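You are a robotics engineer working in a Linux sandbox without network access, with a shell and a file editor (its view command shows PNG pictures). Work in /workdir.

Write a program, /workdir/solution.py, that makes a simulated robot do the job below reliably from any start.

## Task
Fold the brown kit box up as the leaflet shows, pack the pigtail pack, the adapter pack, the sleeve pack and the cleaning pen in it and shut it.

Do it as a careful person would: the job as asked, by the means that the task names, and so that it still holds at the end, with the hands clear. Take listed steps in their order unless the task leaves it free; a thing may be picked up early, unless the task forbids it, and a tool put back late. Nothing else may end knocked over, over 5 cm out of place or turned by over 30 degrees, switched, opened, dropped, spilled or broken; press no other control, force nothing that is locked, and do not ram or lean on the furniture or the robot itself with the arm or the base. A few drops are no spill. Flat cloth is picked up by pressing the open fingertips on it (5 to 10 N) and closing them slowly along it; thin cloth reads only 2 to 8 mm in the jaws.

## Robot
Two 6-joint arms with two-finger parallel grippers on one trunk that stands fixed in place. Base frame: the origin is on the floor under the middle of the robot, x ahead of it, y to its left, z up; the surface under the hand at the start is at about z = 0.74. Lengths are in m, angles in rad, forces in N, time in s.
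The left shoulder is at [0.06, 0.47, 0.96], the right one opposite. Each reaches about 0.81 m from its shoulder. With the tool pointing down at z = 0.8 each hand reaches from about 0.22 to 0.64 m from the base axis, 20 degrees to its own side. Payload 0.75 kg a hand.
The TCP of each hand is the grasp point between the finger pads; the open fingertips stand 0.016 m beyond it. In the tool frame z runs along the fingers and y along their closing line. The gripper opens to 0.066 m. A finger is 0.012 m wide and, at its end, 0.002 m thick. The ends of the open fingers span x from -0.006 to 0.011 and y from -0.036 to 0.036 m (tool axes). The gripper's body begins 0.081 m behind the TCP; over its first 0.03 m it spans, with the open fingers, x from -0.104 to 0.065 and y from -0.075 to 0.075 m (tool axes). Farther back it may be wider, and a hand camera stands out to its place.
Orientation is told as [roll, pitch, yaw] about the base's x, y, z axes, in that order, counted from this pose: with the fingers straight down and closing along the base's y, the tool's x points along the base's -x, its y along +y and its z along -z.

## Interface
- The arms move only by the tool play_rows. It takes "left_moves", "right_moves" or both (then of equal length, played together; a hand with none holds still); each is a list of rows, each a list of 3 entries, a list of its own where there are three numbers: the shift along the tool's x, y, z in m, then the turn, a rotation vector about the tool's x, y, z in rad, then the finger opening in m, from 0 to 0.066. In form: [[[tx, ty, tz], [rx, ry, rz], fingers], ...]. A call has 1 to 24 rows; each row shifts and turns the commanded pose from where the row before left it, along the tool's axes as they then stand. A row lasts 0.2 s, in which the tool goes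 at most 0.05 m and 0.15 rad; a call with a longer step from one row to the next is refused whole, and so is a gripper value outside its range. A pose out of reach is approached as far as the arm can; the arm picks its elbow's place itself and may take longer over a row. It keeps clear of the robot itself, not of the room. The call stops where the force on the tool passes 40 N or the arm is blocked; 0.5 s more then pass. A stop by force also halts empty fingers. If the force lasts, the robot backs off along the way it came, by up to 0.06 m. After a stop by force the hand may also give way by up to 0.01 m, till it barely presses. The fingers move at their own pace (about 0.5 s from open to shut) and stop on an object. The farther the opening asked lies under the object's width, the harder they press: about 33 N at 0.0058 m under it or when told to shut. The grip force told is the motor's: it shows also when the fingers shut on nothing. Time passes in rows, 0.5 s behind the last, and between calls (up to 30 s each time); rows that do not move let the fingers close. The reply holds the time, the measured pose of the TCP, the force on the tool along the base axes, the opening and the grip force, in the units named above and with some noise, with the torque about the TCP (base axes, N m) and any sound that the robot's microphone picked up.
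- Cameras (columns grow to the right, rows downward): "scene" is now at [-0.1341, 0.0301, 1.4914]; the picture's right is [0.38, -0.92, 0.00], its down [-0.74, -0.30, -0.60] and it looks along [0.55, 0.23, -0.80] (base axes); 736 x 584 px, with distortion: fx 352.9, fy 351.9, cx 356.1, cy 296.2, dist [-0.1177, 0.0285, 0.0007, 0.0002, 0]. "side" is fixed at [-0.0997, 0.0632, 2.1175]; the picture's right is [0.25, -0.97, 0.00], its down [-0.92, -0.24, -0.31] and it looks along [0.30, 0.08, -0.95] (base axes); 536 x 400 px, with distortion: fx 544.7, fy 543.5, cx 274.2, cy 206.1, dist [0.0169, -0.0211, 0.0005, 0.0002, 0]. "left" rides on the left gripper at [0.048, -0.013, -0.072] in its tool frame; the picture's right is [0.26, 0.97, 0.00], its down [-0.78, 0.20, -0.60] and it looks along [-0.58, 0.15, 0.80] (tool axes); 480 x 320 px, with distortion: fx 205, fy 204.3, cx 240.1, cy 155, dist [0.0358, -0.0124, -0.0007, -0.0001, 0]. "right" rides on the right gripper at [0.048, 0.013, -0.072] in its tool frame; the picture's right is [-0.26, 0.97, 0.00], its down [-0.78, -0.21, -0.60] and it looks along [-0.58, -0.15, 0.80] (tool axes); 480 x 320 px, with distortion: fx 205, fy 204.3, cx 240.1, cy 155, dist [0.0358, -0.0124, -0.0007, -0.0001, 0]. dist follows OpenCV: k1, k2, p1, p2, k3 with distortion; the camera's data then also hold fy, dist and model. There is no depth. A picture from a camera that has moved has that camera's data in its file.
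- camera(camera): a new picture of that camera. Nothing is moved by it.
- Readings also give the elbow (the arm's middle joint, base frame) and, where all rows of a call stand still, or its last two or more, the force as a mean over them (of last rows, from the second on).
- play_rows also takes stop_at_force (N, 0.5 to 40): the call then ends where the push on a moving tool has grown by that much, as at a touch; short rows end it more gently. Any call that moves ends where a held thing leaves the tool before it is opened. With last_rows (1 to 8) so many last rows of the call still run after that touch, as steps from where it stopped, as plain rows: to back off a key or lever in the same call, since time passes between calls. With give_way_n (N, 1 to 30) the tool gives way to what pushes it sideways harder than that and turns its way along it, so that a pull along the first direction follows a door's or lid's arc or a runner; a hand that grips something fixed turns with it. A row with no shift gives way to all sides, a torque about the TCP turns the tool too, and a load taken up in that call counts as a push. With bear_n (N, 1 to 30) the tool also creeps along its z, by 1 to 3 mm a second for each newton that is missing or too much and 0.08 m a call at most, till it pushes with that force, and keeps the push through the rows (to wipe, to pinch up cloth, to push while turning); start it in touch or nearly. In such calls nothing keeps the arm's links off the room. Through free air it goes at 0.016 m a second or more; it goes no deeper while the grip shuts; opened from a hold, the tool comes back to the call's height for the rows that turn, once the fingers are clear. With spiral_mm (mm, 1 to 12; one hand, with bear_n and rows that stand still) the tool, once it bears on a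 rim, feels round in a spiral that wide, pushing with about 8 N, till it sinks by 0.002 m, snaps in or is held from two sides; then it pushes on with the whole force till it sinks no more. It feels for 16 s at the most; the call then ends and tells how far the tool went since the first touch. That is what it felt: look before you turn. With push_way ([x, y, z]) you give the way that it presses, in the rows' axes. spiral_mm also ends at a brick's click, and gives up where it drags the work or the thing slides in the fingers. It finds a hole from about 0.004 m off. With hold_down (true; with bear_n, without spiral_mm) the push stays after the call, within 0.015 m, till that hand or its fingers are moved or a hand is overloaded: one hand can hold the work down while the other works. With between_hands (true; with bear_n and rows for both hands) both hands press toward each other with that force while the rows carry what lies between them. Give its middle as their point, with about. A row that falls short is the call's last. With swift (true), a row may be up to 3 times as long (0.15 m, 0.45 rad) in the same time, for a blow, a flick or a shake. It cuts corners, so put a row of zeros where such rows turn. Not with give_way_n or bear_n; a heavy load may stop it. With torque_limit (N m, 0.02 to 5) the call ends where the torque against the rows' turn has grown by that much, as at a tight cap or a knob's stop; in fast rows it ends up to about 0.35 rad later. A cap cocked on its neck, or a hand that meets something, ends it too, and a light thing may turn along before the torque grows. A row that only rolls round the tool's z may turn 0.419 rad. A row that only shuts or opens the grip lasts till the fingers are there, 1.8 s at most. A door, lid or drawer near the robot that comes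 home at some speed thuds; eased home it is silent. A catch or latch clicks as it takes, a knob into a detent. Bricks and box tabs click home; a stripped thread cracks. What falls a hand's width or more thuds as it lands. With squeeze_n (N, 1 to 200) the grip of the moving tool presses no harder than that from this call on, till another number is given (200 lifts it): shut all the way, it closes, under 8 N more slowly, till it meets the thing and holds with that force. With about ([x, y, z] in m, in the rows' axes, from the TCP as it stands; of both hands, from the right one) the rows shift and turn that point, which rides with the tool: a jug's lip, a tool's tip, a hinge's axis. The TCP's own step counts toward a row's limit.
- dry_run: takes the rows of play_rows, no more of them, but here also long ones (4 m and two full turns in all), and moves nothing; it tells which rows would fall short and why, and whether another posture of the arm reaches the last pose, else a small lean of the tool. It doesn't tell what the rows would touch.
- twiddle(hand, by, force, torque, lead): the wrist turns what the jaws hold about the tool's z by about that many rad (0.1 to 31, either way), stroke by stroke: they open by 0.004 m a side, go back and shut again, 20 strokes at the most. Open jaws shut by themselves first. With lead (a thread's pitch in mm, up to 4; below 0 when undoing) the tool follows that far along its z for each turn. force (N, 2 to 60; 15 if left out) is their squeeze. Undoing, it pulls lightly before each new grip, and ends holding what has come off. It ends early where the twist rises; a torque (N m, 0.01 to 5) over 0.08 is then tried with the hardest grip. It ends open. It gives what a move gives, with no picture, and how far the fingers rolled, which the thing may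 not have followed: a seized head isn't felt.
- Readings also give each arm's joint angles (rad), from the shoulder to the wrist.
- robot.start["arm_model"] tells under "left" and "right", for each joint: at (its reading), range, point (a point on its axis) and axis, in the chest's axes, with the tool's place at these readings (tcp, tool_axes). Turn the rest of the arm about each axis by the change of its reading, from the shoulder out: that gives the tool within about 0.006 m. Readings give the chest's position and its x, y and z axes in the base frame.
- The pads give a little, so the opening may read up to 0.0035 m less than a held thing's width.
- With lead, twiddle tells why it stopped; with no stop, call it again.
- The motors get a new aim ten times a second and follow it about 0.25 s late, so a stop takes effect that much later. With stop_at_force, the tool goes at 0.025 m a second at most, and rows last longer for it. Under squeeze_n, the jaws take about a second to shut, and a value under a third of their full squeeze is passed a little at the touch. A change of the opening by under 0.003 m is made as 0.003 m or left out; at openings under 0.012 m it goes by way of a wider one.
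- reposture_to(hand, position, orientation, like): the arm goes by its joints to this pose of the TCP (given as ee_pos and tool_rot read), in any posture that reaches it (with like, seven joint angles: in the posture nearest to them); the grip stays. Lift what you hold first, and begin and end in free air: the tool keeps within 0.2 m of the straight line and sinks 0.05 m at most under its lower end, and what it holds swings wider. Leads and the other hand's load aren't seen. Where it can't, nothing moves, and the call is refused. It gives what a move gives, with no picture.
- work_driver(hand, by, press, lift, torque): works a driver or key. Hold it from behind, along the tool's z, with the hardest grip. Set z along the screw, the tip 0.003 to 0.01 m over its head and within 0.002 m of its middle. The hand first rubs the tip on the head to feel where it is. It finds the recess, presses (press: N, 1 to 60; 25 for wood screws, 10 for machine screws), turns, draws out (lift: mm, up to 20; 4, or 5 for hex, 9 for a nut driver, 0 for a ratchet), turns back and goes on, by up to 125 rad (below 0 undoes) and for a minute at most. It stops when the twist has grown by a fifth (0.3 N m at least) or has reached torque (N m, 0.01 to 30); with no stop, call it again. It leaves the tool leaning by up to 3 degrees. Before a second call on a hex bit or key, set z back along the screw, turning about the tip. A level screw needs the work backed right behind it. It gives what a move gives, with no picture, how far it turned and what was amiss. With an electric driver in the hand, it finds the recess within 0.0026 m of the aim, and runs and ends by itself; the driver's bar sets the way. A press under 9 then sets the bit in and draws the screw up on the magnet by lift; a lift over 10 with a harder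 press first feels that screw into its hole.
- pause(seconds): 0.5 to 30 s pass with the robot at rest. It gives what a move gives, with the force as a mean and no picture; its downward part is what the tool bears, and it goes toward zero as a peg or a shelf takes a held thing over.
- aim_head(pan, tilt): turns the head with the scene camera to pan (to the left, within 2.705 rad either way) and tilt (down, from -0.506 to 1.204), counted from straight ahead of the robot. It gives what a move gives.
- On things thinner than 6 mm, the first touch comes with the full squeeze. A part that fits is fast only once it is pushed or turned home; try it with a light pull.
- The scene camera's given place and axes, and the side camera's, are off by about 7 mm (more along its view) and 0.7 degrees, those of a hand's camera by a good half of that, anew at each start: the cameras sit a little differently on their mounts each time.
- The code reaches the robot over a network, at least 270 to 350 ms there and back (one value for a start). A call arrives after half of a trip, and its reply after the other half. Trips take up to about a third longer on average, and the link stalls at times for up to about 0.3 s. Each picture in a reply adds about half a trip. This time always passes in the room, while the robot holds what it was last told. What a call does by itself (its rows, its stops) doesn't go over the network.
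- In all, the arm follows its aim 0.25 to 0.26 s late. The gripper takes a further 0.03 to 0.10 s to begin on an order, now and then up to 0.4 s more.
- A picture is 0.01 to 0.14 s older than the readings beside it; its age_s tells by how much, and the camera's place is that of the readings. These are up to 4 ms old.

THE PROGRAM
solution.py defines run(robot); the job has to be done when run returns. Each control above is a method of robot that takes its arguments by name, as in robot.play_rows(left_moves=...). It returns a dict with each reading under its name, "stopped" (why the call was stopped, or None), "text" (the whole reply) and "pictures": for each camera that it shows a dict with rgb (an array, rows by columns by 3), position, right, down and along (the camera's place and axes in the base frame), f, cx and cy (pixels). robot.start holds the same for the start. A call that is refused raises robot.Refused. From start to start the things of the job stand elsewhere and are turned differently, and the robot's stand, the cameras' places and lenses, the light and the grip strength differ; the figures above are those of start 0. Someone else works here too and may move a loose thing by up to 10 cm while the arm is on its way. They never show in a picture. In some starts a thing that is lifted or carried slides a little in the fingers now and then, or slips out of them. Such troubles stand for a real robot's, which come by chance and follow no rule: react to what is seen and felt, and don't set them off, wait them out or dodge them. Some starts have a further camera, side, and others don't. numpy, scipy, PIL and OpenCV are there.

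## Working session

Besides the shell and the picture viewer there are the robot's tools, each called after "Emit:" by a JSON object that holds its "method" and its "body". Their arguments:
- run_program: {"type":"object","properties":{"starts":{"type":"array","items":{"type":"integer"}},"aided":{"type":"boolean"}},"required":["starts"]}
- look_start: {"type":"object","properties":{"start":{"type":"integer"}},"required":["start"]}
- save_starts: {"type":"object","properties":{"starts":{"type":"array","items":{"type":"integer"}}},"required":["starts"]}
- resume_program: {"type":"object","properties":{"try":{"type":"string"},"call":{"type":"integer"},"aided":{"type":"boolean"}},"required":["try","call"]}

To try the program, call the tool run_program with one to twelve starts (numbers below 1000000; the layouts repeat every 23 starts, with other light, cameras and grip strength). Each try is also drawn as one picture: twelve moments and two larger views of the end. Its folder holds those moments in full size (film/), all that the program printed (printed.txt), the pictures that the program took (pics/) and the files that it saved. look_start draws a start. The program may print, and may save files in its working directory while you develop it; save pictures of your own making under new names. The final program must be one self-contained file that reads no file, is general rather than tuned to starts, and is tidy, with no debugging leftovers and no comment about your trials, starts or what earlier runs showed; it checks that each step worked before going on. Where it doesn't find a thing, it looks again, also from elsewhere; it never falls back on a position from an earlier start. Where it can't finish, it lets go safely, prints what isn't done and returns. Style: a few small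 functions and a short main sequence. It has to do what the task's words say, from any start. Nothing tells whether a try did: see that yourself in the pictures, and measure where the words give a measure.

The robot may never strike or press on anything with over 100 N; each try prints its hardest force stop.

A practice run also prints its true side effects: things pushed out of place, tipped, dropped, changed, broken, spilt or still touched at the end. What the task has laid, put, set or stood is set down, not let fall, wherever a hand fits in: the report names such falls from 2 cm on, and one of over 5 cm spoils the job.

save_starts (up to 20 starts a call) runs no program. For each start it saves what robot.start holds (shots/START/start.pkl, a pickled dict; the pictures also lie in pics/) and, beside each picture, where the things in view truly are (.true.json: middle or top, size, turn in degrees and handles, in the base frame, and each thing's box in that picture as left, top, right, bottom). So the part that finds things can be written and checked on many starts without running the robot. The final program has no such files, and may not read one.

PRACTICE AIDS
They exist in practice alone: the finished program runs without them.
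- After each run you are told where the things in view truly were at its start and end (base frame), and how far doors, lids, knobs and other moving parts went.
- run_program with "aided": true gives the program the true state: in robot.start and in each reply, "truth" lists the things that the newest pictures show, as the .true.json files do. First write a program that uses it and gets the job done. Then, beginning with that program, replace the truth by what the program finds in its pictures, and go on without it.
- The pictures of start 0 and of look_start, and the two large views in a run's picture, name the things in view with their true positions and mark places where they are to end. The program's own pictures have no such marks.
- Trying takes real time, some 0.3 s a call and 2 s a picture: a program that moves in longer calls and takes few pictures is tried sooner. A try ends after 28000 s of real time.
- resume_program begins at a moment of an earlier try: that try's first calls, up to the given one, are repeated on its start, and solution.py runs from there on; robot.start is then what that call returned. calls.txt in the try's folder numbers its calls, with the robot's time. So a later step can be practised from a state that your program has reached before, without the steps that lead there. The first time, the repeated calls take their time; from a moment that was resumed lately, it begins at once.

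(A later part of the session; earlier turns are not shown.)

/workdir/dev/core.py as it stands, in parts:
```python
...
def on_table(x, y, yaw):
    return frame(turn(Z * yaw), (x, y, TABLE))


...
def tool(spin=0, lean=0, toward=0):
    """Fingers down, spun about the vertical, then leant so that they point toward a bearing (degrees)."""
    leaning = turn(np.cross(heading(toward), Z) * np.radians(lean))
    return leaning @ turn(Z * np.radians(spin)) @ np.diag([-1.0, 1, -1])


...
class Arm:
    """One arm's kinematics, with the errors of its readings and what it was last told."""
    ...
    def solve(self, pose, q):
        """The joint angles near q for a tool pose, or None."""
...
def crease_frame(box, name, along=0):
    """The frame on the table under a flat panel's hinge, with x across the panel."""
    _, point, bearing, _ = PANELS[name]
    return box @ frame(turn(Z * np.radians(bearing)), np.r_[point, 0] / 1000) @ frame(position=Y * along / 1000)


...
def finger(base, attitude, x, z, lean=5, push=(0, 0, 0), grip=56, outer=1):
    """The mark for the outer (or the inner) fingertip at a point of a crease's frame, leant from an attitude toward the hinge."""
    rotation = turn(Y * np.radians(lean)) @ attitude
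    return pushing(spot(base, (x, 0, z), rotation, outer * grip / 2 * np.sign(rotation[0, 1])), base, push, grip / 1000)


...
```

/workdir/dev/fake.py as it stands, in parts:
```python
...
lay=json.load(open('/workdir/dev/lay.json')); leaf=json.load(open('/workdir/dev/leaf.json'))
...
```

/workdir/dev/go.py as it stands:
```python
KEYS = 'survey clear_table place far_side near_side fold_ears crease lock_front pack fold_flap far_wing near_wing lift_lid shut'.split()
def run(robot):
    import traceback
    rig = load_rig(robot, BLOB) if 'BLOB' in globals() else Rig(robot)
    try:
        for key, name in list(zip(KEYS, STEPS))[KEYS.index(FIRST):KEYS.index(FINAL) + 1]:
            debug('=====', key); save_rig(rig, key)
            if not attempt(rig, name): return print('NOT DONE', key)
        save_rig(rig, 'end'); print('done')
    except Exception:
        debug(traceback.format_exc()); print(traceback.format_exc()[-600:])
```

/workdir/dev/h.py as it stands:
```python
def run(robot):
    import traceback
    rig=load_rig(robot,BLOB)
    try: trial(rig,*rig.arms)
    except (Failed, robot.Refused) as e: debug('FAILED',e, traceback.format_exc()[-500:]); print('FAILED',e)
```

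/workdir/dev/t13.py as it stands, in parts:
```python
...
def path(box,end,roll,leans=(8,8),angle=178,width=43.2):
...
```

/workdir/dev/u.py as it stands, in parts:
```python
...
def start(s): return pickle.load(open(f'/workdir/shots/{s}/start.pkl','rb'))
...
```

View /workdir/dev/a.png

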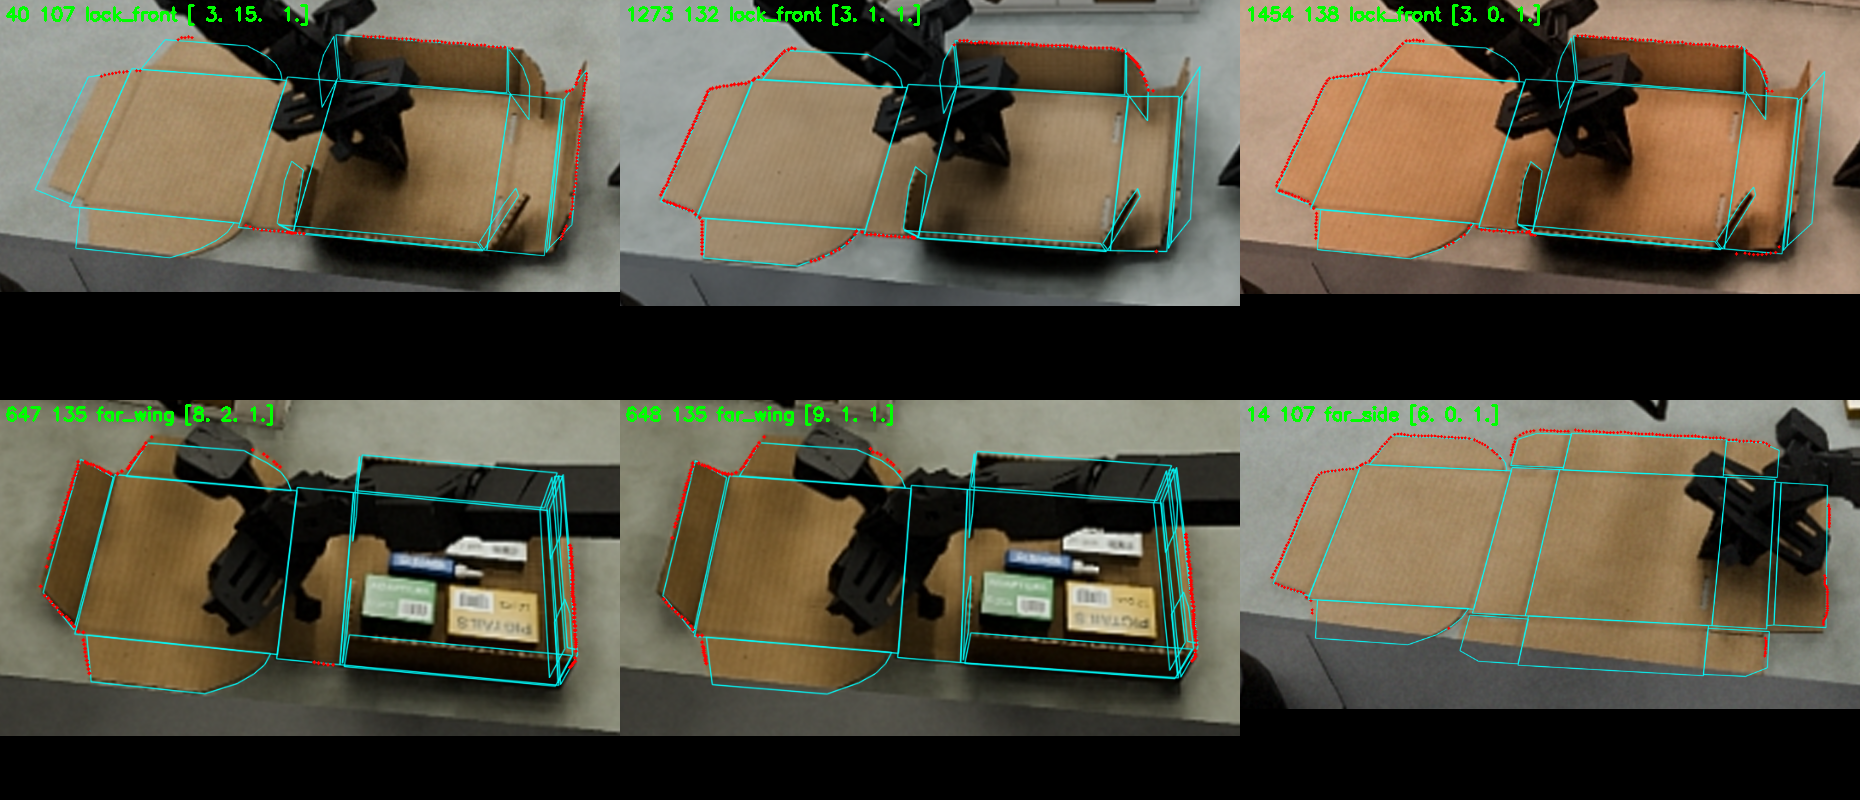

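```bash
cd /workdir; cat src/58_room.py src/50_survey.py src/55_items.py; cat dev/fake.py; python3 -c "
import json;print(json.load(open('dev/lay.json'))['4'] if '4' in json.load(open('dev/lay.json')) else json.load(open('dev/lay.json'))[4])"; ls shots shots/4 shots/4/pics | head -70 | tr '\n' ' '
```

```text
# ---------------------------------------------------------------- room to work in

def off_leaflet(rig, points):
    """How far points are in front of the leaflet or beside it."""
    behind, aside, up = np.moveaxis(place(np.linalg.inv(rig.leaflet), points), -1, 0)
    return np.maximum(0.577 * up - behind, np.abs(aside) - 0.21)


def room(rig, arm, poses, grip=OPEN):
    """For tool poses, how far the arm is from the end of its reach and the hand from the robot's platform and the leaflet."""
    points = hand_points(poses, grip)
    sunk = 0 if grip else 0.06  # shut fingers are there to press, and for that the command lies lower
    platform = (points[..., ::2] - PLATFORM - (0.005, sunk)).max(-1)
    wrist = poses[..., :3, 3] - 0.2 * poses[..., :3, 2] - arm.points[1]
    reach = 0.594 + np.minimum(wrist[..., 2], 0) / 3 - np.linalg.norm(wrist, axis=-1)
    return np.minimum(reach, np.minimum(platform, off_leaflet(rig, points) - 0.005).min(-1))


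def reaching(rig, arm, points, *wanted):
    """A wanted attitude, or else the most upright one, in which the shut fingertips reach some points from above; or None."""
    for rotation in (*wanted, *(tool(spin, lean, spin) for lean in (0, 15, -15, 25, -30, 35, 45) for spin in (0, 25, -25, 50, -50))):
        poses = np.array([tip_at(point + up * Z, rotation) for point in points for up in (0, 0.08)])
        if room(rig, arm, poses, 0).min() > 0 and all(arm.posture(pose) is not None for pose in poses):
            return rotation
    return None


def off_item(name, pose, points):
    """How far points are from an item, seen from above."""
    length, width, _ = ITEMS[name]
    local = np.abs(place(np.linalg.inv(on_table(*pose)), points)[..., :2])
    return (local - (length / 2000 + 0.02 * (name == "cleaning pen"), width / 2000)).max(-1)


def off_items(rig, points, but=None):
    return np.min([np.ones(points.shape[:-1])] + [off_item(name, pose, points) for name, pose in rig.items.items() if name != but], 0)


class Site(NamedTuple):
    """Near where the box is to lie, and what has to be reached there: each an arm, its pose on the box and its opening."""
    x: float
    y: float
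    hands: list


def station(rig, site, turning=False):
    """The pose for the box nearest to a site in which it is clear of the leaflet and the hands have room."""
    shifts = np.array(list(product(np.arange(-0.08, 0.081, 0.005), np.arange(-0.2, 0.061, 0.01), [0])))
    card = np.vstack([place(pose, SLABS[name][0][:len(PANELS[name][3])]) for name, pose in panel_poses(np.eye(4), rig.folds).items()])
    best = (np.inf, None)
    for yaw in np.radians(np.arange(-20, 51, 5)) if turning else [yaw_of(rig.box)]:
        poses = np.tile(on_table(site.x, site.y, yaw), (len(shifts), 1, 1))
        poses[:, :3, 3] += shifts
        clear = off_leaflet(rig, card @ poses[0, :3, :3].T + poses[:, None, :3, 3]).min(1)
        margin = np.min([room(rig, arm, poses @ pose, grip) for arm, pose, grip in site.hands], 0)
        cost = np.linalg.norm(shifts, axis=1) + 0.15 * (abs(yaw) + abs(yaw - yaw_of(rig.box)) / 2)
        cost += 12 * np.maximum(0.003 - clear, 0) + 6 * np.maximum(0.008 - margin, 0)
        best = min(best, (cost.min(), poses[cost.argmin()], margin[cost.argmin()]), key=lambda found: found[0])
    debug("station", site.x, site.y, best[1][:2, 3], np.degrees(yaw_of(best[1])).round(), round(best[2], 3))
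    return best[1]


def off_site(rig, site):
    return np.linalg.norm((station(rig, site) - rig.box)[:3, 3])


# ---------------------------------------------------------------- survey

def parked(arm):
    side = 1 if arm.name == "left" else -1
    return frame(tool(-30 * side), (0.26, 0.36 * side, 1.08))


def park(rig):
    for arm in rig.arms:
        arm.grip = OPEN
    rig.move({arm: [parked(arm)] for arm in rig.arms})


def survey_poses(arm, box):
    """Tool poses from which a hand sees much of the blank."""
    x = np.clip(box[0, 3], 0.33, 0.38)
    if arm.name == "left":
        y = np.clip(box[1, 3], 0.1, 0.22)
        spots = [(-0.06, 0.1, 0.93, 0, 10, 180), (-0.07, -0.04, 0.87, 0, 0, 0), (0, 0.04, 0.85, -80, 0, 0),
                 (0.01, -0.02, 0.85, -100, 15, 180), (0, -0.03, 0.88, 20, 25, -90), (0.02, -0.06, 0.86, 75, 20, -60)]
    else:
        y = np.clip(box[1, 3], 0.0, 0.14)
        spots = [(-0.06, -0.12, 0.93, 20, 10, 120), (-0.07, -0.09, 0.87, 0, 15, 70), (0, -0.2, 0.86, 80, 5, 90),
                 (0, -0.14, 0.83, 100, 25, 70), (0.01, -0.1, 0.87, 40, 25, 110), (0.01, -0.08, 0.86, -60, 30, 65)]
    return [frame(tool(*spot[3:]), (x + spot[0], y + spot[1], spot[2])) for spot in spots]


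def find_blank(rig):
    """Look for the blank and the leaflet, if need be with the head turned elsewhere."""
    for pan, tilt in ((0.1, 0.95), (0.35, 0.85), (-0.15, 1.05)):
        rig.note(rig.robot.aim_head(pan=pan, tilt=tilt))
        with suppress(Failed):
            locate(rig, turns=range(-70, 71, 2))
            view = rig.look()
            rig.leaflet = find_leaflet(view)
            return view
    raise Failed("the blank or the leaflet was not found")


def survey(rig):
    """Find the blank and calibrate both arms on it; it has to lie still meanwhile."""
    park(rig)
    for _ in range(3):
        head, views = find_blank(rig), []
        for arm in rig.arms:
            for pose in survey_poses(arm, rig.box):
                rig.go(arm, pose, wait=1)
                views.append(rig.look(arm))
                arm.learn()
            rig.go(arm, frame(tool(), parked(arm)[:3, 3] * (1, 0.7, 0.95)), parked(arm))
        keep("survey", (head, views, rig.box, rig.arms))
        if locate(rig) < 0.003 and calibrate(rig, head, views):
            return find_blank(rig)
    raise Failed("the arms could not be calibrated")


# ---------------------------------------------------------------- the leaflet

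# The middles of its drawings in mm, to the right of the board's middle and up from its foot.
DRAWINGS = np.array([(-152, 219), (-53, 226), (47, 225), (149, 224), (-151, 144), (-51, 136), (45, 135), (145, 136),
                     (-153, 51), (-27, 50), (124, 43)])


def on_board(points):
    """Points of the slanting board in the frame of its foot, whose x runs backward."""
    return np.asarray(points) @ np.array([(0, -1, 0), (0.5, 0, 0.866)]) / 1000


def find_leaflet(view):
    """The pose of the leaflet's foot, from the pattern of its drawings."""
    pattern = on_board(DRAWINGS[:, None] + [(0, 0), (-50, 0), (50, 0), (0, 43), (0, -41)])
    brown = cv2.GaussianBlur(view.brown, (0, 0), 1.5)
    best, score = np.array([0.5, 0.3, 0]), 0
    for shift, turning, count in ((0.015, 0.06, 22), (0.004, 0.015, 5)):
        steps = np.arange(-count, count + 1)
        spots, yaws = best[:2] + shift * np.stack(np.meshgrid(steps, steps), -1).reshape(-1, 2), best[2] + turning * steps
        for yaw in yaws:
            pixels = view.project(place(on_table(0, 0, yaw), pattern) + np.insert(spots, 2, 0, 1)[:, None, None])
            found = sample(brown, pixels)
            rise = np.clip((found[..., :1] - found[..., 1:]) / 0.1, -1, 1)
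            scores = ((rise.min(2) + rise.mean(2)) * (sample(view.hidden, pixels[:, :, 0], 1) == 0)).sum(1) / 2
            if scores.max() > score:
                best, score = np.r_[spots[scores.argmax()], yaw], scores.max()
    debug("leaflet", best.round(3), round(score, 1))
    if score < 4:
        raise Failed("the leaflet is not in sight")
    return on_table(*best)


def clutter(rig, view):
    """The pixels that the box and the leaflet cover."""
    mask = draw_box(view, rig.box, rig.folds)
    corners = [(x, y, z) for y in (-0.21, 0.21) for x, z in ((0, 0), (0.15, 0), (0.15, 0.26))]
    cv2.fillConvexPoly(mask, cv2.convexHull(np.clip(view.project(place(rig.leaflet, corners)), -9999, 9999).astype(np.int32)), 1)
    return cv2.dilate(mask, np.ones((5, 5)))


# ---------------------------------------------------------------- the things to pack

# Length, width and height in mm; of the pen, its blue body.
ITEMS = {"cleaning pen": (62, 18, 18), "adapter pack": (60, 42, 22), "pigtail pack": (75, 48, 20), "sleeve pack": (70, 34, 18)}
CELL = 0.002


class Plan:
    """A picture redrawn as from above at the height of the packs' tops, its colours counted from the table's."""

    def __init__(self, view, masked):
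        self.grid, self.eye = table_grid(CELL) + 0.02 * Z, view.pose[:3, 3]
        pixels = view.project(self.grid)
        colour = np.dstack([sample(view.colour[..., k], pixels) for k in range(3)])
        seen = sample(masked, pixels, 1) == 0
        bare = colour[seen & (colour.min(2) > 45) & (np.linalg.norm(self.grid[..., :2] - (0.4, -0.1), axis=2) < 0.25)]
        table = np.median(bare, 0) if len(bare) else np.full(3, 128.0)
        grey = np.ptp(np.log((colour + 12) / (table + 12)), axis=2) < 0.2
        robot = (grey & (colour.sum(2) < 0.55 * table.sum()) | (colour.max(2) < 25)).astype(np.uint8)
        seen &= cv2.dilate(cv2.morphologyEx(robot, cv2.MORPH_OPEN, np.ones((9, 9))), np.ones((3, 3))) == 0
        table = cv2.medianBlur(np.where((seen & grey)[..., None], colour, table).astype(np.uint8), 61)
        self.shade = np.log((colour + 12) / (table + 12.0)).transpose(2, 0, 1)
        red, green, blue = self.shade
        tints = (blue - np.maximum(red + 0.1, green), green - np.maximum(red, blue),
                 np.minimum(green - blue - 1.2 * (red - green), 3 * (red - green) + 0.1), np.minimum(self.shade.min(0), 0.2 - np.ptp(self.shade, axis=0)))
        self.tint = {name: np.clip(tint / 0.1 - 0.5, 0, 1) * seen for name, tint in zip(ITEMS, tints)}
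        self.thing = np.max([*self.tint.values(), np.clip(self.shade.max(0) / 0.1 - 0.5, 0, 1) * seen], 0)
        self.bare, self.seen = (np.abs(self.shade).max(0) < 0.12) * seen, seen * 1.0

    def at(self, image, points):
        return sample(image, (points - self.grid[0, 0, :2])[..., ::-1] / CELL)

    def block(self, name, poses):
        """For an item at each x, y and yaw: points round its top, the same round its outline, and the normals there."""
        length, width, height = np.divide(ITEMS[name], 1000)
        rim, out = along_outline(np.array([(-1, -1), (1, -1), (1, 1), (-1, 1)]) * (length / 2, width / 2), 0.007)
        axes = np.stack([np.cos(poses[:, 2:]), np.sin(poses[:, 2:])], -1)
        rim, out = (v[:, :1] * axes + v[:, 1:2] * axes[..., ::-1] * (-1, 1) for v in (rim, out))
        top, sink = poses[:, None, :2] + rim, (self.eye[:2] - poses[:, None, :2]) * height / (self.eye[2] - TABLE)
        return top, top + sink * ((sink * out).sum(2, keepdims=True) > 0), out

    def contrast(self, points, out):
        inner, outer = points - 0.0025 * out, points + 0.0025 * out
        step = np.max([np.abs(self.at(shade, inner) - self.at(shade, outer)) for shade in self.shade], 0)
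        return np.where(self.at(self.seen, inner) * self.at(self.seen, outer) > 0.9, np.tanh(step / 0.3), 0.3).mean(1)

    def fit(self, name, point):
        """How well the item fits near a point, and its x, y and yaw there."""
        best = np.r_[point, 0]
        for shift, turning, count in ((0.004, np.pi / 15, 5), (0.0015, 0.06, 2), (0.0006, 0.02, 2)):
            shifts, turns = shift * np.arange(-count, count + 1), turning * np.arange(-1.5 * count, 1.5 * count + 1)
            poses = best + np.stack(np.meshgrid(shifts, shifts, turns), -1).reshape(-1, 3)
            top, outline, out = self.block(name, poses)
            filled = self.at(self.thing + (1 - self.seen) / 2, np.hstack([top - 0.003 * out, top - 0.009 * out])).mean(1)
            around = self.at(self.bare + (1 - self.seen) / 2 - self.thing, outline + 0.008 * out).mean(1)
            scores = (self.contrast(top, out) + self.contrast(outline, out)) * (0.5 + filled) * (2 + around) / 9
            k = scores.argmax()
            best = poses[k]
        hue = self.at(self.tint[name], np.vstack([top[k] - 0.003 * out[k], top[k] - 0.009 * out[k], outline[k] - 0.003 * out[k]])).mean()
        return scores[k] * np.tanh(hue / (0.3 if name == "sleeve pack" else 0.06)), best

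    def find(self, names):
        """For each of the named items, how well it fits at best, and its x, y and yaw there."""
        found, free = {}, np.linalg.norm(self.grid[..., :2] - (0.42, -0.1), axis=2) < 0.36
        for name in names:
            lure = self.thing * np.tanh(cv2.GaussianBlur(self.tint[name], (0, 0), 10) / 0.03)
            heat = (cv2.GaussianBlur(lure, (0, 0), 7) - cv2.GaussianBlur(lure, (0, 0), 20)) * free
            peaks = np.argwhere((heat == cv2.dilate(heat, np.ones((15, 15)))) & (heat > 0.04))
            fits = sorted((self.fit(name, self.grid[x, y, :2]) for x, y in sorted(peaks, key=lambda cell: -heat[tuple(cell)])[:6]), key=lambda fit: -fit[0])
            fits = [fit for fit in fits if all(score < 0.3 or np.linalg.norm(fit[1][:2] - pose[:2]) > 0.025 for score, pose in found.values())]
            debug('  ', name[:3], [(round(float(f[0]), 2), f[1].round(3)) for f in fits[:2]])
            found[name] = score, pose = fits[0] if fits else (0, np.zeros(3))
            if score > 0.3:
                free &= np.linalg.norm(self.grid[..., :2] - pose[:2], axis=2) > 0.035
        return found
#!/usr/bin/env python3
"""fake.py layouts...: plan the whole job without a robot; tells the closest approach to joint limits, the other hand, the platform and the leaflet"""
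import sys,os,json,time,numpy as np
sys.path.insert(0,'/workdir/dev'); import u
os.makedirs('/tmp/fake',exist_ok=True); os.chdir('/tmp/fake')
G={'__name__':'s'}; exec(compile(open('/workdir/solution.py').read(),'solution.py','exec'),G)
V='-v' in sys.argv; rows=[0]; seen={}
def balls(arm,q,g):
    pose,axes,pts=arm.chain(q+arm.offset); h=g*500; s=1 if arm.name=='right' else -1
    B=[(0,k*(h+y),z,r) for k in(-1,1) for y,z,r in((2,14,3),(6,-2,7),(10,-18,11),(15,-36,16),(18,-58,20))]
    B+=[(x,y,-97,17) for y in(-60,-30,0,30,60) for x in(-12,12)]+[(-83,y,z,20) for y in(-5,5) for z in(-98,-108)]+[(-50,0,-110,15),(53,13*s,-78,14),(35,13*s,-95,10)]+[(0,0,z,34) for z in(-130,-165,-200)]
    B=np.array(B)/1000; P=G['place'](pose,B[:,:3]); w=G['place'](pose,(0,0,-.2))
    F=np.array([w+(pts[2]-w)*t for t in np.linspace(0,1,8)])
    return np.vstack([P,F]),np.r_[B[:,3],[.035]*8]
def where():
    f=sys._getframe(2); o=[]
    while f.f_code.co_name not in('run','<module>'): o.append(f.f_code.co_name+(':%d'%f.f_lineno if V else '')); f=f.f_back
    return '<'.join(n for n in o if n.split(':')[0] not in('go','work'))
def move(self,paths,step=0.035,wait=0,**o):
    plans={a:a.plan(m,step) for a,m in paths.items()}; n=max(map(len,plans.values())); worst=gap=plat=leaf=sing=9
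    for k in range(n):
        for arm,plan in plans.items():
            arm.sq=o.get("squeeze_n",getattr(arm,"sq",200)); q,p,g=plan[min(k,len(plan)-1)]
            arm.row(q,p,g); c=arm.solve(arm.command,q)
            worst=min(worst,-1 if c is None else (np.ptp(arm.limits,axis=1)/2-np.abs(c-arm.limits.mean(1))).min())
            sing=min(sing,9 if c is None else abs(c[4]))
            arm.q=arm.aim; arm.grip_force=5; arm.width=.056 if arm.grip==0 and getattr(arm,"sq",200)<10 else arm.grip
        if k%2 and k<n-1: continue
        (A,ra),(B,rb)=S=[balls(a,a.aim,a.width) for a in self.arms]
        gap=min(gap,(np.linalg.norm(A[:,None]-B,axis=2)-ra[:,None]-rb).min())
        for P,r in S:
            plat=min(plat,(np.hypot(np.maximum(P[:,0]-.16,0),np.maximum(P[:,2]-.83,0))-r).min())
            if self.leaflet is not None: leaf=min(leaf,(np.maximum(G['off_leaflet'](self,P)*.866,P[:,2]-1.0)-r).min())
    for tag,v,lim in(('LIMIT',worst,.005),('GAP',gap,float(os.environ.get('GAP',.008))),('PLATFORM',plat,.003),('LEAFLET',leaf,.003),('WRIST',sing,.3)):
        if v<lim: k=(tag,'+'.join(a.name[0] for a in plans),where()); seen[k]=min(seen.get(k,9),round(v,3))
    rows[0]+=n+wait+4; self.reply=dict(stopped=None,time_s=0,text=''); self.heard='click'
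    return True
G['Rig'].move=move; G['Arm'].grip_force=5
for n in ('save_rig','snap','things','check'): G[n]=lambda *a,**k:None
G['locate']=lambda rig,*g,**k:(g and rig.folds.update(g[-1] if 'wall top' in g[0] else g[0])) or 0
G['holds']=G['require']=G['ear_shows']=lambda *a:True
G['Rig'].look=lambda *a:None
G['debug']=lambda *a:print(*a) if a[0] in('FAILED',) or V or a[0]=='station' and a[-1]<.004 else None
lay=json.load(open('/workdir/dev/lay.json')); leaf=json.load(open('/workdir/dev/leaf.json'))
G['sight_items']=lambda rig,names,arm=None:{n:(1,p.copy()) for n,p in world.items() if n not in rig.packed}
carry,press=G['carry'],G['press']
def carry2(rig,name,targets):
    way=G['plan_carry'](rig,name,targets); ok=carry(rig,name,targets); p=way[3]@np.linalg.inv(way[2]); world[name]=np.r_[p[:2,3],G['yaw_of'](p)]; told.append(name[:3]+way[0].name[0].upper()); return ok
G['carry']=carry2
draw=G['draw_nearer']
def draw2(rig,name):
    G['snap']=lambda rig,tag,arm,*a:tag=='drawn' and world[name].__setitem__(slice(0,2),G['place'](arm.goal,(0,0,.017))[:2]); draw(rig,name); G['snap']=lambda *a:None; told.append('draw-'+name[:3])
G['draw_nearer']=draw2
for s in [a for a in sys.argv[1:] if a.isdigit()]:
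    class Robot:
        start=u.start(int(s)); Refused=KeyError
        def __getattr__(s,n): return lambda **k:{}
    rig=G['Rig'](Robot()); L=lay[s]; b=L['brown kit box']; rig.box=G['on_table'](b[0],b[1],np.radians(b[2])); rig.leaflet=G['on_table'](*leaf[s])
    world={n:np.array([p[0],p[1],np.radians(p[2])]) for n,p in L.items() if 'box' not in n}; rows[0]=0; seen={}; told=[]; t=time.time()
    G['park'](rig); seen={}
    try:
        for name,step in list(G['STEPS'].items())[1:]: step(rig)
    except G['Failed'] as e: print('FAILED',name,e)
    print('layout',s,'about %d s'%(rows[0]*.2),*told,'(%.0f s)'%(time.time()-t))
    for k,v in seen.items(): print('   ',v,*k)
{'brown kit box': [0.272, 0.097, 32.0], 'pigtail pack': [0.601, 0.156, 158.0], 'adapter pack': [0.544, -0.006, 178.0], 'sleeve pack': [0.568, -0.161, 116.0], 'cleaning pen': [0.45, -0.175, -73.0]}
shots: 0 1 10 11 12 13 14 15 16 17 18 19 2 20 21 22 3 4 5 6 7 8 9  shots/4: pics start.pkl  shots/4/pics: 000_left.json 000_left.png 000_left.true.json 000_right.json 000_right.png 000_right.true.json 000_scene.json 000_scene.png 000_scene.true.json 000_side.json 000_side.png 000_side.true.json 
```

Emit:
{"method": "look_start", "body": {"start": 4}}

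```text
time_s: 0.0
left_ee_pos: [0.3914, 0.1425, 0.9785]
left_tool_rot: [0.012, 0.01, -0.004]
left_force: [0.1, -0.1, -0.5]
left_ft_torque: [-0.01, -0.03, 0.02]
left_grip_width: 0.066
left_grip_force: 0.0
left_joint angles: [0.78, 0.4, 0.0, 1.288, -0.002, 1.471, 0.775]
left_elbow: [0.1821, 0.3499, 1.2129]
right_ee_pos: [0.3228, -0.1422, 1.0252]
right_tool_rot: [-0.012, 0.007, 0.004]
right_force: [-0.9, 0.3, 1.1]
right_ft_torque: [0.01, 0.0, 0.01]
right_grip_width: 0.066
right_grip_force: 0.0
right_joint angles: [0.895, 0.22, 0.0, 1.401, -0.002, 1.536, 0.89]
right_elbow: [0.137, -0.3739, 1.2401]
chest position: [-0.0, -0.0001, 0.96]
chest axes: [[1.0, 0.0002, 0.0], [-0.0002, 1.0, 0.0], [0.0, 0.0, 1.0]]
head pan, tilt: [-0.052, 1.15]
pictures: runs/117_start4/pics/000_scene.png, runs/117_start4/pics/000_right.png, runs/117_start4/pics/000_left.png, runs/117_start4/pics/000_side.png
```

View /workdir/runs/117_start4/pics/000_side.png

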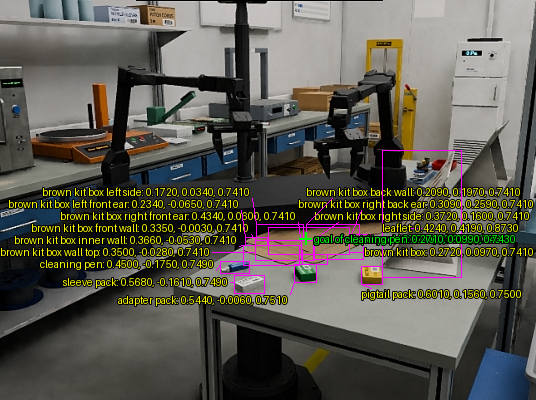

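View /workdir/runs/117_start4/pics/000_scene.png

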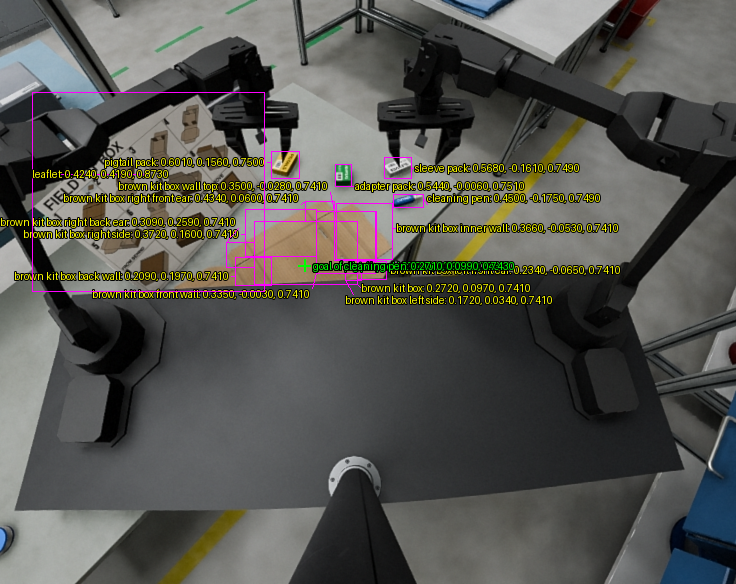

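```bash
cd /workdir; python3 -c "
import json
L=json.load(open('dev/lay.json'));F=json.load(open('dev/leaf.json'))
for k in sorted(L,key=int): print(k,L[k]['brown kit box'],[round(x,2) for x in F[k]])"; python3 dev/fake.py -v 4 2>&1 | cut -c1-200 | head -40
```

```text
0 [0.378, 0.22, -21.0] [0.59, 0.14, 0.01]
1 [0.419, 0.138, -15.0] [0.69, 0.17, -0.06]
2 [0.36, 0.152, 7.0] [0.64, 0.12, 0.33]
3 [0.367, 0.068, 31.0] [0.69, 0.15, -0.18]
4 [0.272, 0.097, 32.0] [0.38, 0.34, 0.96]
5 [0.323, 0.05, -24.0] [0.61, -0.01, 0.18]
6 [0.318, 0.203, 25.0] [0.61, 0.22, -0.18]
7 [0.398, 0.134, 4.0] [0.65, 0.24, -0.12]
8 [0.283, 0.143, 4.0] [0.59, 0.09, -0.23]
9 [0.345, 0.05, 16.0] [0.59, 0.13, 0.1]
10 [0.395, 0.222, 4.0] [0.68, 0.21, 0.01]
11 [0.401, 0.119, -13.0] [0.66, 0.18, 0]
12 [0.375, 0.16, 11.0] [0.53, 0.15, 0.06]
13 [0.249, 0.192, -2.0] [0.56, 0.12, 0.01]
14 [0.359, 0.162, 22.0] [0.56, 0.23, 0.14]
15 [0.378, 0.188, 29.0] [0.62, 0.22, 0.07]
16 [0.315, 0.001, 33.0] [0.56, 0.12, 0.1]
17 [0.394, 0.193, 7.0] [0.6, 0.25, 0.1]
18 [0.326, 0.26, -12.0] [0.6, 0.27, 0.34]
19 [0.372, 0.156, 9.0] [0.66, 0.27, -0.07]
20 [0.302, 0.184, 17.0] [0.55, 0.27, -0.15]
21 [0.351, 0.104, 30.0] [0.55, 0.21, 0.18]
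22 [0.314, 0.131, -14.0] [0.55, 0.35, -0.01]
station 0.345 0.195 [0.285 0.175] 35.0 0.012
items {'pig': array([0.601, 0.156, 2.758]), 'ada': array([ 0.544, -0.006,  3.107]), 'sle': array([ 0.568, -0.161,  2.025]), 'cle': array([ 0.45 , -0.175, -1.274])}
blocking [(np.float64(-0.003), 'adapter pack')] [('adapter pack', array([ 0.35, -0.15]))]
items {'pig': array([0.601, 0.156, 2.758]), 'ada': array([ 0.35 , -0.151,  3.142]), 'sle': array([ 0.568, -0.161,  2.025]), 'cle': array([ 0.45 , -0.175, -1.274])}
blocking [] []
   pressed right 16 10.0 [-0.9  0.3  1.1]
station 0.345 0.195 [0.285 0.175] 35.0 0.012
station 0.345 0.195 [0.27  0.175] 32.0 0.03
station 0.345 0.195 [0.27  0.175] 32.0 0.03
station 0.345 0.195 [0.285 0.175] 35.0 0.012
station 0.345 0.195 [0.27  0.175] 32.0 0.03
   pressed right 20 12.0 [-0.9  0.3  1.1]
station 0.345 0.195 [0.285 0.175] 35.0 0.012
station 0.345 0.195 [0.27  0.175] 32.0 0.03
station 0.399 0.195 [0.399 0.055] 35.0 0.014
station 0.399 0.195 [0.394 0.045] 32.0 0.01
station 0.399 0.195 [0.394 0.045] 32.0 0.01
station 0.399 0.195 [0.399 0.055] 35.0 0.014
station 0.399 0.195 [0.394 0.045] 32.0 0.01
FAILED raise the near side the left hand does not reach [0.336 0.032 0.803]
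layout 4 about 116 s adaR (2 s)
```

```bash
cd /workdir/dev; cat > t17.py <<'E'
import sys; sys.path.insert(0,'/workdir/dev')
import u, core as C, numpy as np
np.set_printoptions(precision=2,suppress=True)
st=u.start(4); L=C.Arm('left',st); R=C.Arm('right',st)
print(L.limits.T, R.limits.T, L.points[:2])
box=C.on_table(.394,.045,np.radians(32))
for x,z in((61,0),(0,42),(-28,32)):
    p=C.finger(C.crease_frame(box,'near side',-20),C.tool(-90),x,z,8).pose
    print(p[:3,3], L.solve(p,np.r_[L.rest[:3],0,1.2,0]))
E
python3 t17.py; cat t5.py | head -30; sed -n 1,60p ../src/05_debug.py; cat ../mk.py
```

```text
[[-3.05 -1.82  0.03 -3.05 -1.83 -3.05]
 [ 3.05  1.22  3.11  3.05  2.2   3.05]] [[-3.05 -1.82  0.03 -3.05 -1.83 -3.05]
 [ 3.05  1.22  3.11  3.05  2.2   3.05]] [[0.06 0.47 0.91]
 [0.06 0.47 0.96]]
[ 0.28 -0.01  0.76] [ 1.2   0.86  1.23 -0.16  1.07  3.4 ]
[0.33 0.03 0.8 ] [ 1.08  0.76  1.27 -0.15  1.12  3.28]
[0.35 0.04 0.79] [ 1.03  0.78  1.29 -0.16  1.09  3.23]
from pv import *
ims=[]
for n in sys.argv[1:]:
    p='/workdir/shots/%s/pics/000_scene.png'%n; pic=json.load(open(p[:-4]+'.json')); pic['rgb']=cv2.imread(p)[...,::-1].copy()
    v=C.View(pic,C.camera_pose(pic))
    x,y=np.meshgrid(np.arange(.85,0.05,-.002),np.arange(.6,-.45,-.002),indexing='ij')
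    px=v.project(np.stack([x,y,x*0+.74],-1)).astype(np.float32); im=cv2.remap(v.rgb[...,::-1].copy(),px[...,0],px[...,1],cv2.INTER_LINEAR)
    for a in np.arange(.1,.81,.1):
        for b in np.arange(-.4,.51,.1): cv2.circle(im,(int((.6-b)/.002),int((.85-a)/.002)),3 if abs(b)<.01 or abs(a-.4)<.01 else 1,(0,0,255),-1)
    ims.append(im)
cv2.imwrite('a.png',np.vstack([np.hstack(ims[k:k+3]) for k in range(0,len(ims),3)]))
import pickle, os, time
import numpy as np
np.set_printoptions(suppress=True, linewidth=220, precision=4)
AIDED = [False]; TRUTH = {}
def debug(*a):
    with open('log.txt', 'a') as f: print(*a, file=f)
def plain(o):
    if isinstance(o, (list, tuple)): return [plain(i) for i in o]
    if isinstance(o, dict): return {k: plain(v) for k, v in o.items()}
    if type(o).__name__ == 'View': return dict(view=1, rgb=o.rgb, pose=o.pose, arm=o.arm.name if o.arm else None, q=o.q, f=o.focus[0], fy=o.focus[1], cx=o.centre[0], cy=o.centre[1], dist=o.dist)
    if type(o).__name__ == 'Arm': return dict(o.__dict__)
    return o
def keep(name, o): pickle.dump(plain(o), open(name + '.pkl', 'wb'))
SHORT = {'left side':'Ls','right side':'Rs','left front ear':'LFe','right front ear':'RFe','left back ear':'LBe','right back ear':'RBe','front wall':'FW','wall top':'WT','inner wall':'IW','back wall':'BW','lid':'Lid','left lid wing':'Lw','right lid wing':'Rw','lid flap':'Fl'}
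LAST = {}
def truth_line(truth):
    """the box and the folds that changed since they were last told"""
    out = []
    for t in truth or []:
        n = t['name'].replace('brown kit box', '').strip()
        if n == '': out.insert(0, '[%.3f %.3f %d%s]' % (*t['centre'][:2], t['yaw'], ' tilt %d' % t['tilt'] if t['tilt'] else ''))
        elif n in SHORT and abs(t['now'] - LAST.get(n, 0)) > 2.5: out.append('%s=%.0f' % (SHORT[n], t['now'])); LAST[n] = t['now']
    return ' '.join(out)
def truth_box(rig): return truth_line(rig.seen.get('truth'))
def tips(arm, base): return [(place(np.linalg.inv(base) @ arm.pose, (0, s * arm.width / 2, TIP)) * 1000).round().astype(int) for s in ((-1, 1) if arm.width > .003 else (0,))]
def snap(rig, tag, arm, base=None, cams=('scene',)):
    T = {}
    if rig.robot.start.get('truth'):
        for c in cams + (arm.name,):
            r = rig.robot.camera(camera=c); rig.heard += r['text']
            if 'heard' in r['text']: debug('   camera', r['text'][-60:])
            for t in r.get('truth') or []: T[t['name']] = t
    base = rig.box if base is None else base
    debug('%4.0f' % rig.reply['time_s'], tag, truth_line(list(T.values())), *tips(arm, base), 'F', (base[:3, :3].T @ arm.force).round().astype(int), 'w%.1f' % (arm.width * 1000), (rig.reply['stopped'] or '')[:80], *[l for l in rig.reply['text'].split('\n') if 'sound' in l or 'heard' in l or 'reach' in l])
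def things(rig):
    inv = np.linalg.inv(rig.box)
    debug([(t['name'][:3], (1000 * place(inv, t['centre'])).round().tolist(), t['yaw'], t['tilt']) for t in rig.robot.camera(camera='scene').get('truth') or [] if 'box' not in t['name']])
def save_rig(rig, name='rig'):
    pickle.dump(dict(arms=[dict(a.__dict__) for a in rig.arms], rest={k: v for k, v in rig.__dict__.items() if k not in ('robot', 'arms', 'left', 'right', 'seen', 'site', 'holder')}), open(name + '.pkl', 'wb'))
    debug('saved', name, 'at time', getattr(rig, 'reply', {}).get('time_s'))
def load_rig(robot, blob):
    import base64, zlib
    d = min((pickle.loads(zlib.decompress(base64.b64decode(b))) for b in blob.split(',')), key=lambda d: sum(np.abs(np.array(robot.start[a['name'] + '_joint angles'])[JOINTS] - a['q']).sum() for a in d['arms']))
    rig = Rig.__new__(Rig); rig.robot = robot; rig.site = rig.holder = None; rig.__dict__.update(d['rest']); rig.folds = {'back wall': 0, 'lid': 0, **rig.folds}
    rig.arms = [Arm.__new__(Arm) for _ in range(2)]
    for a, s in zip(rig.arms, d['arms']): a.lead = np.zeros(6); a.bias = np.zeros(6); a.__dict__.update(s)
    rig.left, rig.right = rig.arms
    return rig
def log(rig, rows, options):
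    if rig.reply['stopped'] or 'reach' in rig.reply['text']: debug('   STOP', rig.reply['time_s'], rig.reply['stopped'], *[l for l in rig.reply['text'].split('\n') if 'reach' in l])
    with open('moves.pkl', 'ab') as f:
        pickle.dump(dict(box=rig.box, t=rig.reply['time_s'], stopped=rig.reply['stopped'], text=rig.reply['text'], options=options, n={k: len(v) for k, v in rows.items()}, arms={a.name: dict(q=a.q, bias=a.bias, aim=a.aim, slack=a.slack, push=a.push, command=a.command, force=a.force, pose=a.pose, bend=a.bend, grip=a.grip, width=a.width) for a in rig.arms}, rest=dict(box=rig.box, folds=rig.folds, items=rig.items, packed=rig.packed)), f)
def log_look(rig, reply, view):
    rig.seen = reply
    with open('looks.pkl', 'ab') as f:
        pickle.dump(dict(t=getattr(rig, 'reply', {}).get('time_s'), key=int(view.rgb.sum()), box=rig.box, folds=dict(rig.folds), truth=reply.get('truth'), arm=view.arm.name if view.arm else None, pose=view.pose, leaflet=rig.leaflet), f)
#!/usr/bin/env python3
"""mk.py [first [final [run]]]: a development build of solution.py that runs these steps, from the run's saved state; mk.py final: the clean build;
mk.py dev/eN.py run step: an experiment from a saved state"""
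import sys,glob,base64,zlib,pickle,re
a=sys.argv[1:]
def records(f):
    out=[]; f=open(f,'rb')
    try:
        while 1: out.append(pickle.load(f))
    except EOFError: return out
def blob(runs,step): return '\nBLOB=%r\n'%','.join(one(*(r.split(':')+[step])[:2]) for r in runs.split(','))
def one(run,step):
    d=glob.glob('/workdir/runs/%s*'%run)[0]
    if step[0].isdigit():
        saved=[pickle.load(open(f,'rb')) for f in glob.glob(d+'/*.pkl') if not f.endswith(('moves.pkl','looks.pkl','survey.pkl'))]
        m=[m for m in records(d+'/moves.pkl') if m['t']<=float(step)+.05][-1]; t=m['t']
        saved=sorted((r for r in saved if r['rest']['reply']['time_s']<=t),key=lambda r:r['rest']['reply']['time_s'])
        r=saved[-1] if saved else pickle.loads(zlib.decompress(base64.b64decode(re.search(r"BLOB='(.*)'",open(d+'/solution.py').read()).group(1).split(',')[int(__import__('os').environ.get('K',0))])))
        r['rest'].update(m.get('rest') or dict(box=m['box'],folds=records(d+'/looks.pkl')[-1]['folds'])); r['rest']['reply']['time_s']=t
        for arm in r['arms']:
            s=m['arms'][arm['name']]; arm.update({k:v for k,v in s.items() if k!='pose'})
            if 'bend' not in s: arm['width']=arm['grip']=float(re.search(arm['name']+'_grip_width: (.*)',m['text']).group(1))
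    else: r=pickle.load(open(f'{d}/{step}.pkl','rb'))
    r['rest']['heard']=''; t=r['rest']['reply']['time_s']; r['rest']['reply']['pictures']={}
    print(d.split('/')[-1],[l.strip() for l in open(d+'/calls.txt') if ' %s s'%t in l][:2])
    return base64.b64encode(zlib.compress(pickle.dumps(r))).decode()
if a[:1]==['final']:
    s=''.join(open(f).read() for f in sorted(glob.glob('/workdir/src/[1-8]*.py')))
    s=re.sub(r'(?m)^( *)return snap\(.*\n',r'\1return\n',s)
    s=re.sub(r'(?m)^ *(snap|debug|keep|log|log_look|things|save_rig)\(.*\n','',s)
else:
    s=''.join(open(f).read() for f in sorted(glob.glob('/workdir/src/[0-8]*.py')))
    open('/workdir/dev/core.py','w').write(s)
    if a and a[0].endswith('.py'):
        s+=blob(a[1],a[2])+open('/workdir/dev/h.py').read()+open(a[0]).read()
    else:
        s+='\nFIRST,FINAL=%r,%r\n'%((a+['survey'])[0],a[1] if len(a)>1 else 'shut')+(blob(a[2],(a+[a[0]])[3]) if len(a)>2 else '')+open('/workdir/dev/go.py').read()
open('/workdir/solution.py','w').write(s); compile(s,'s','exec')
```

```bash
cd /workdir; ./mk.py
```

```text
(no output)
```

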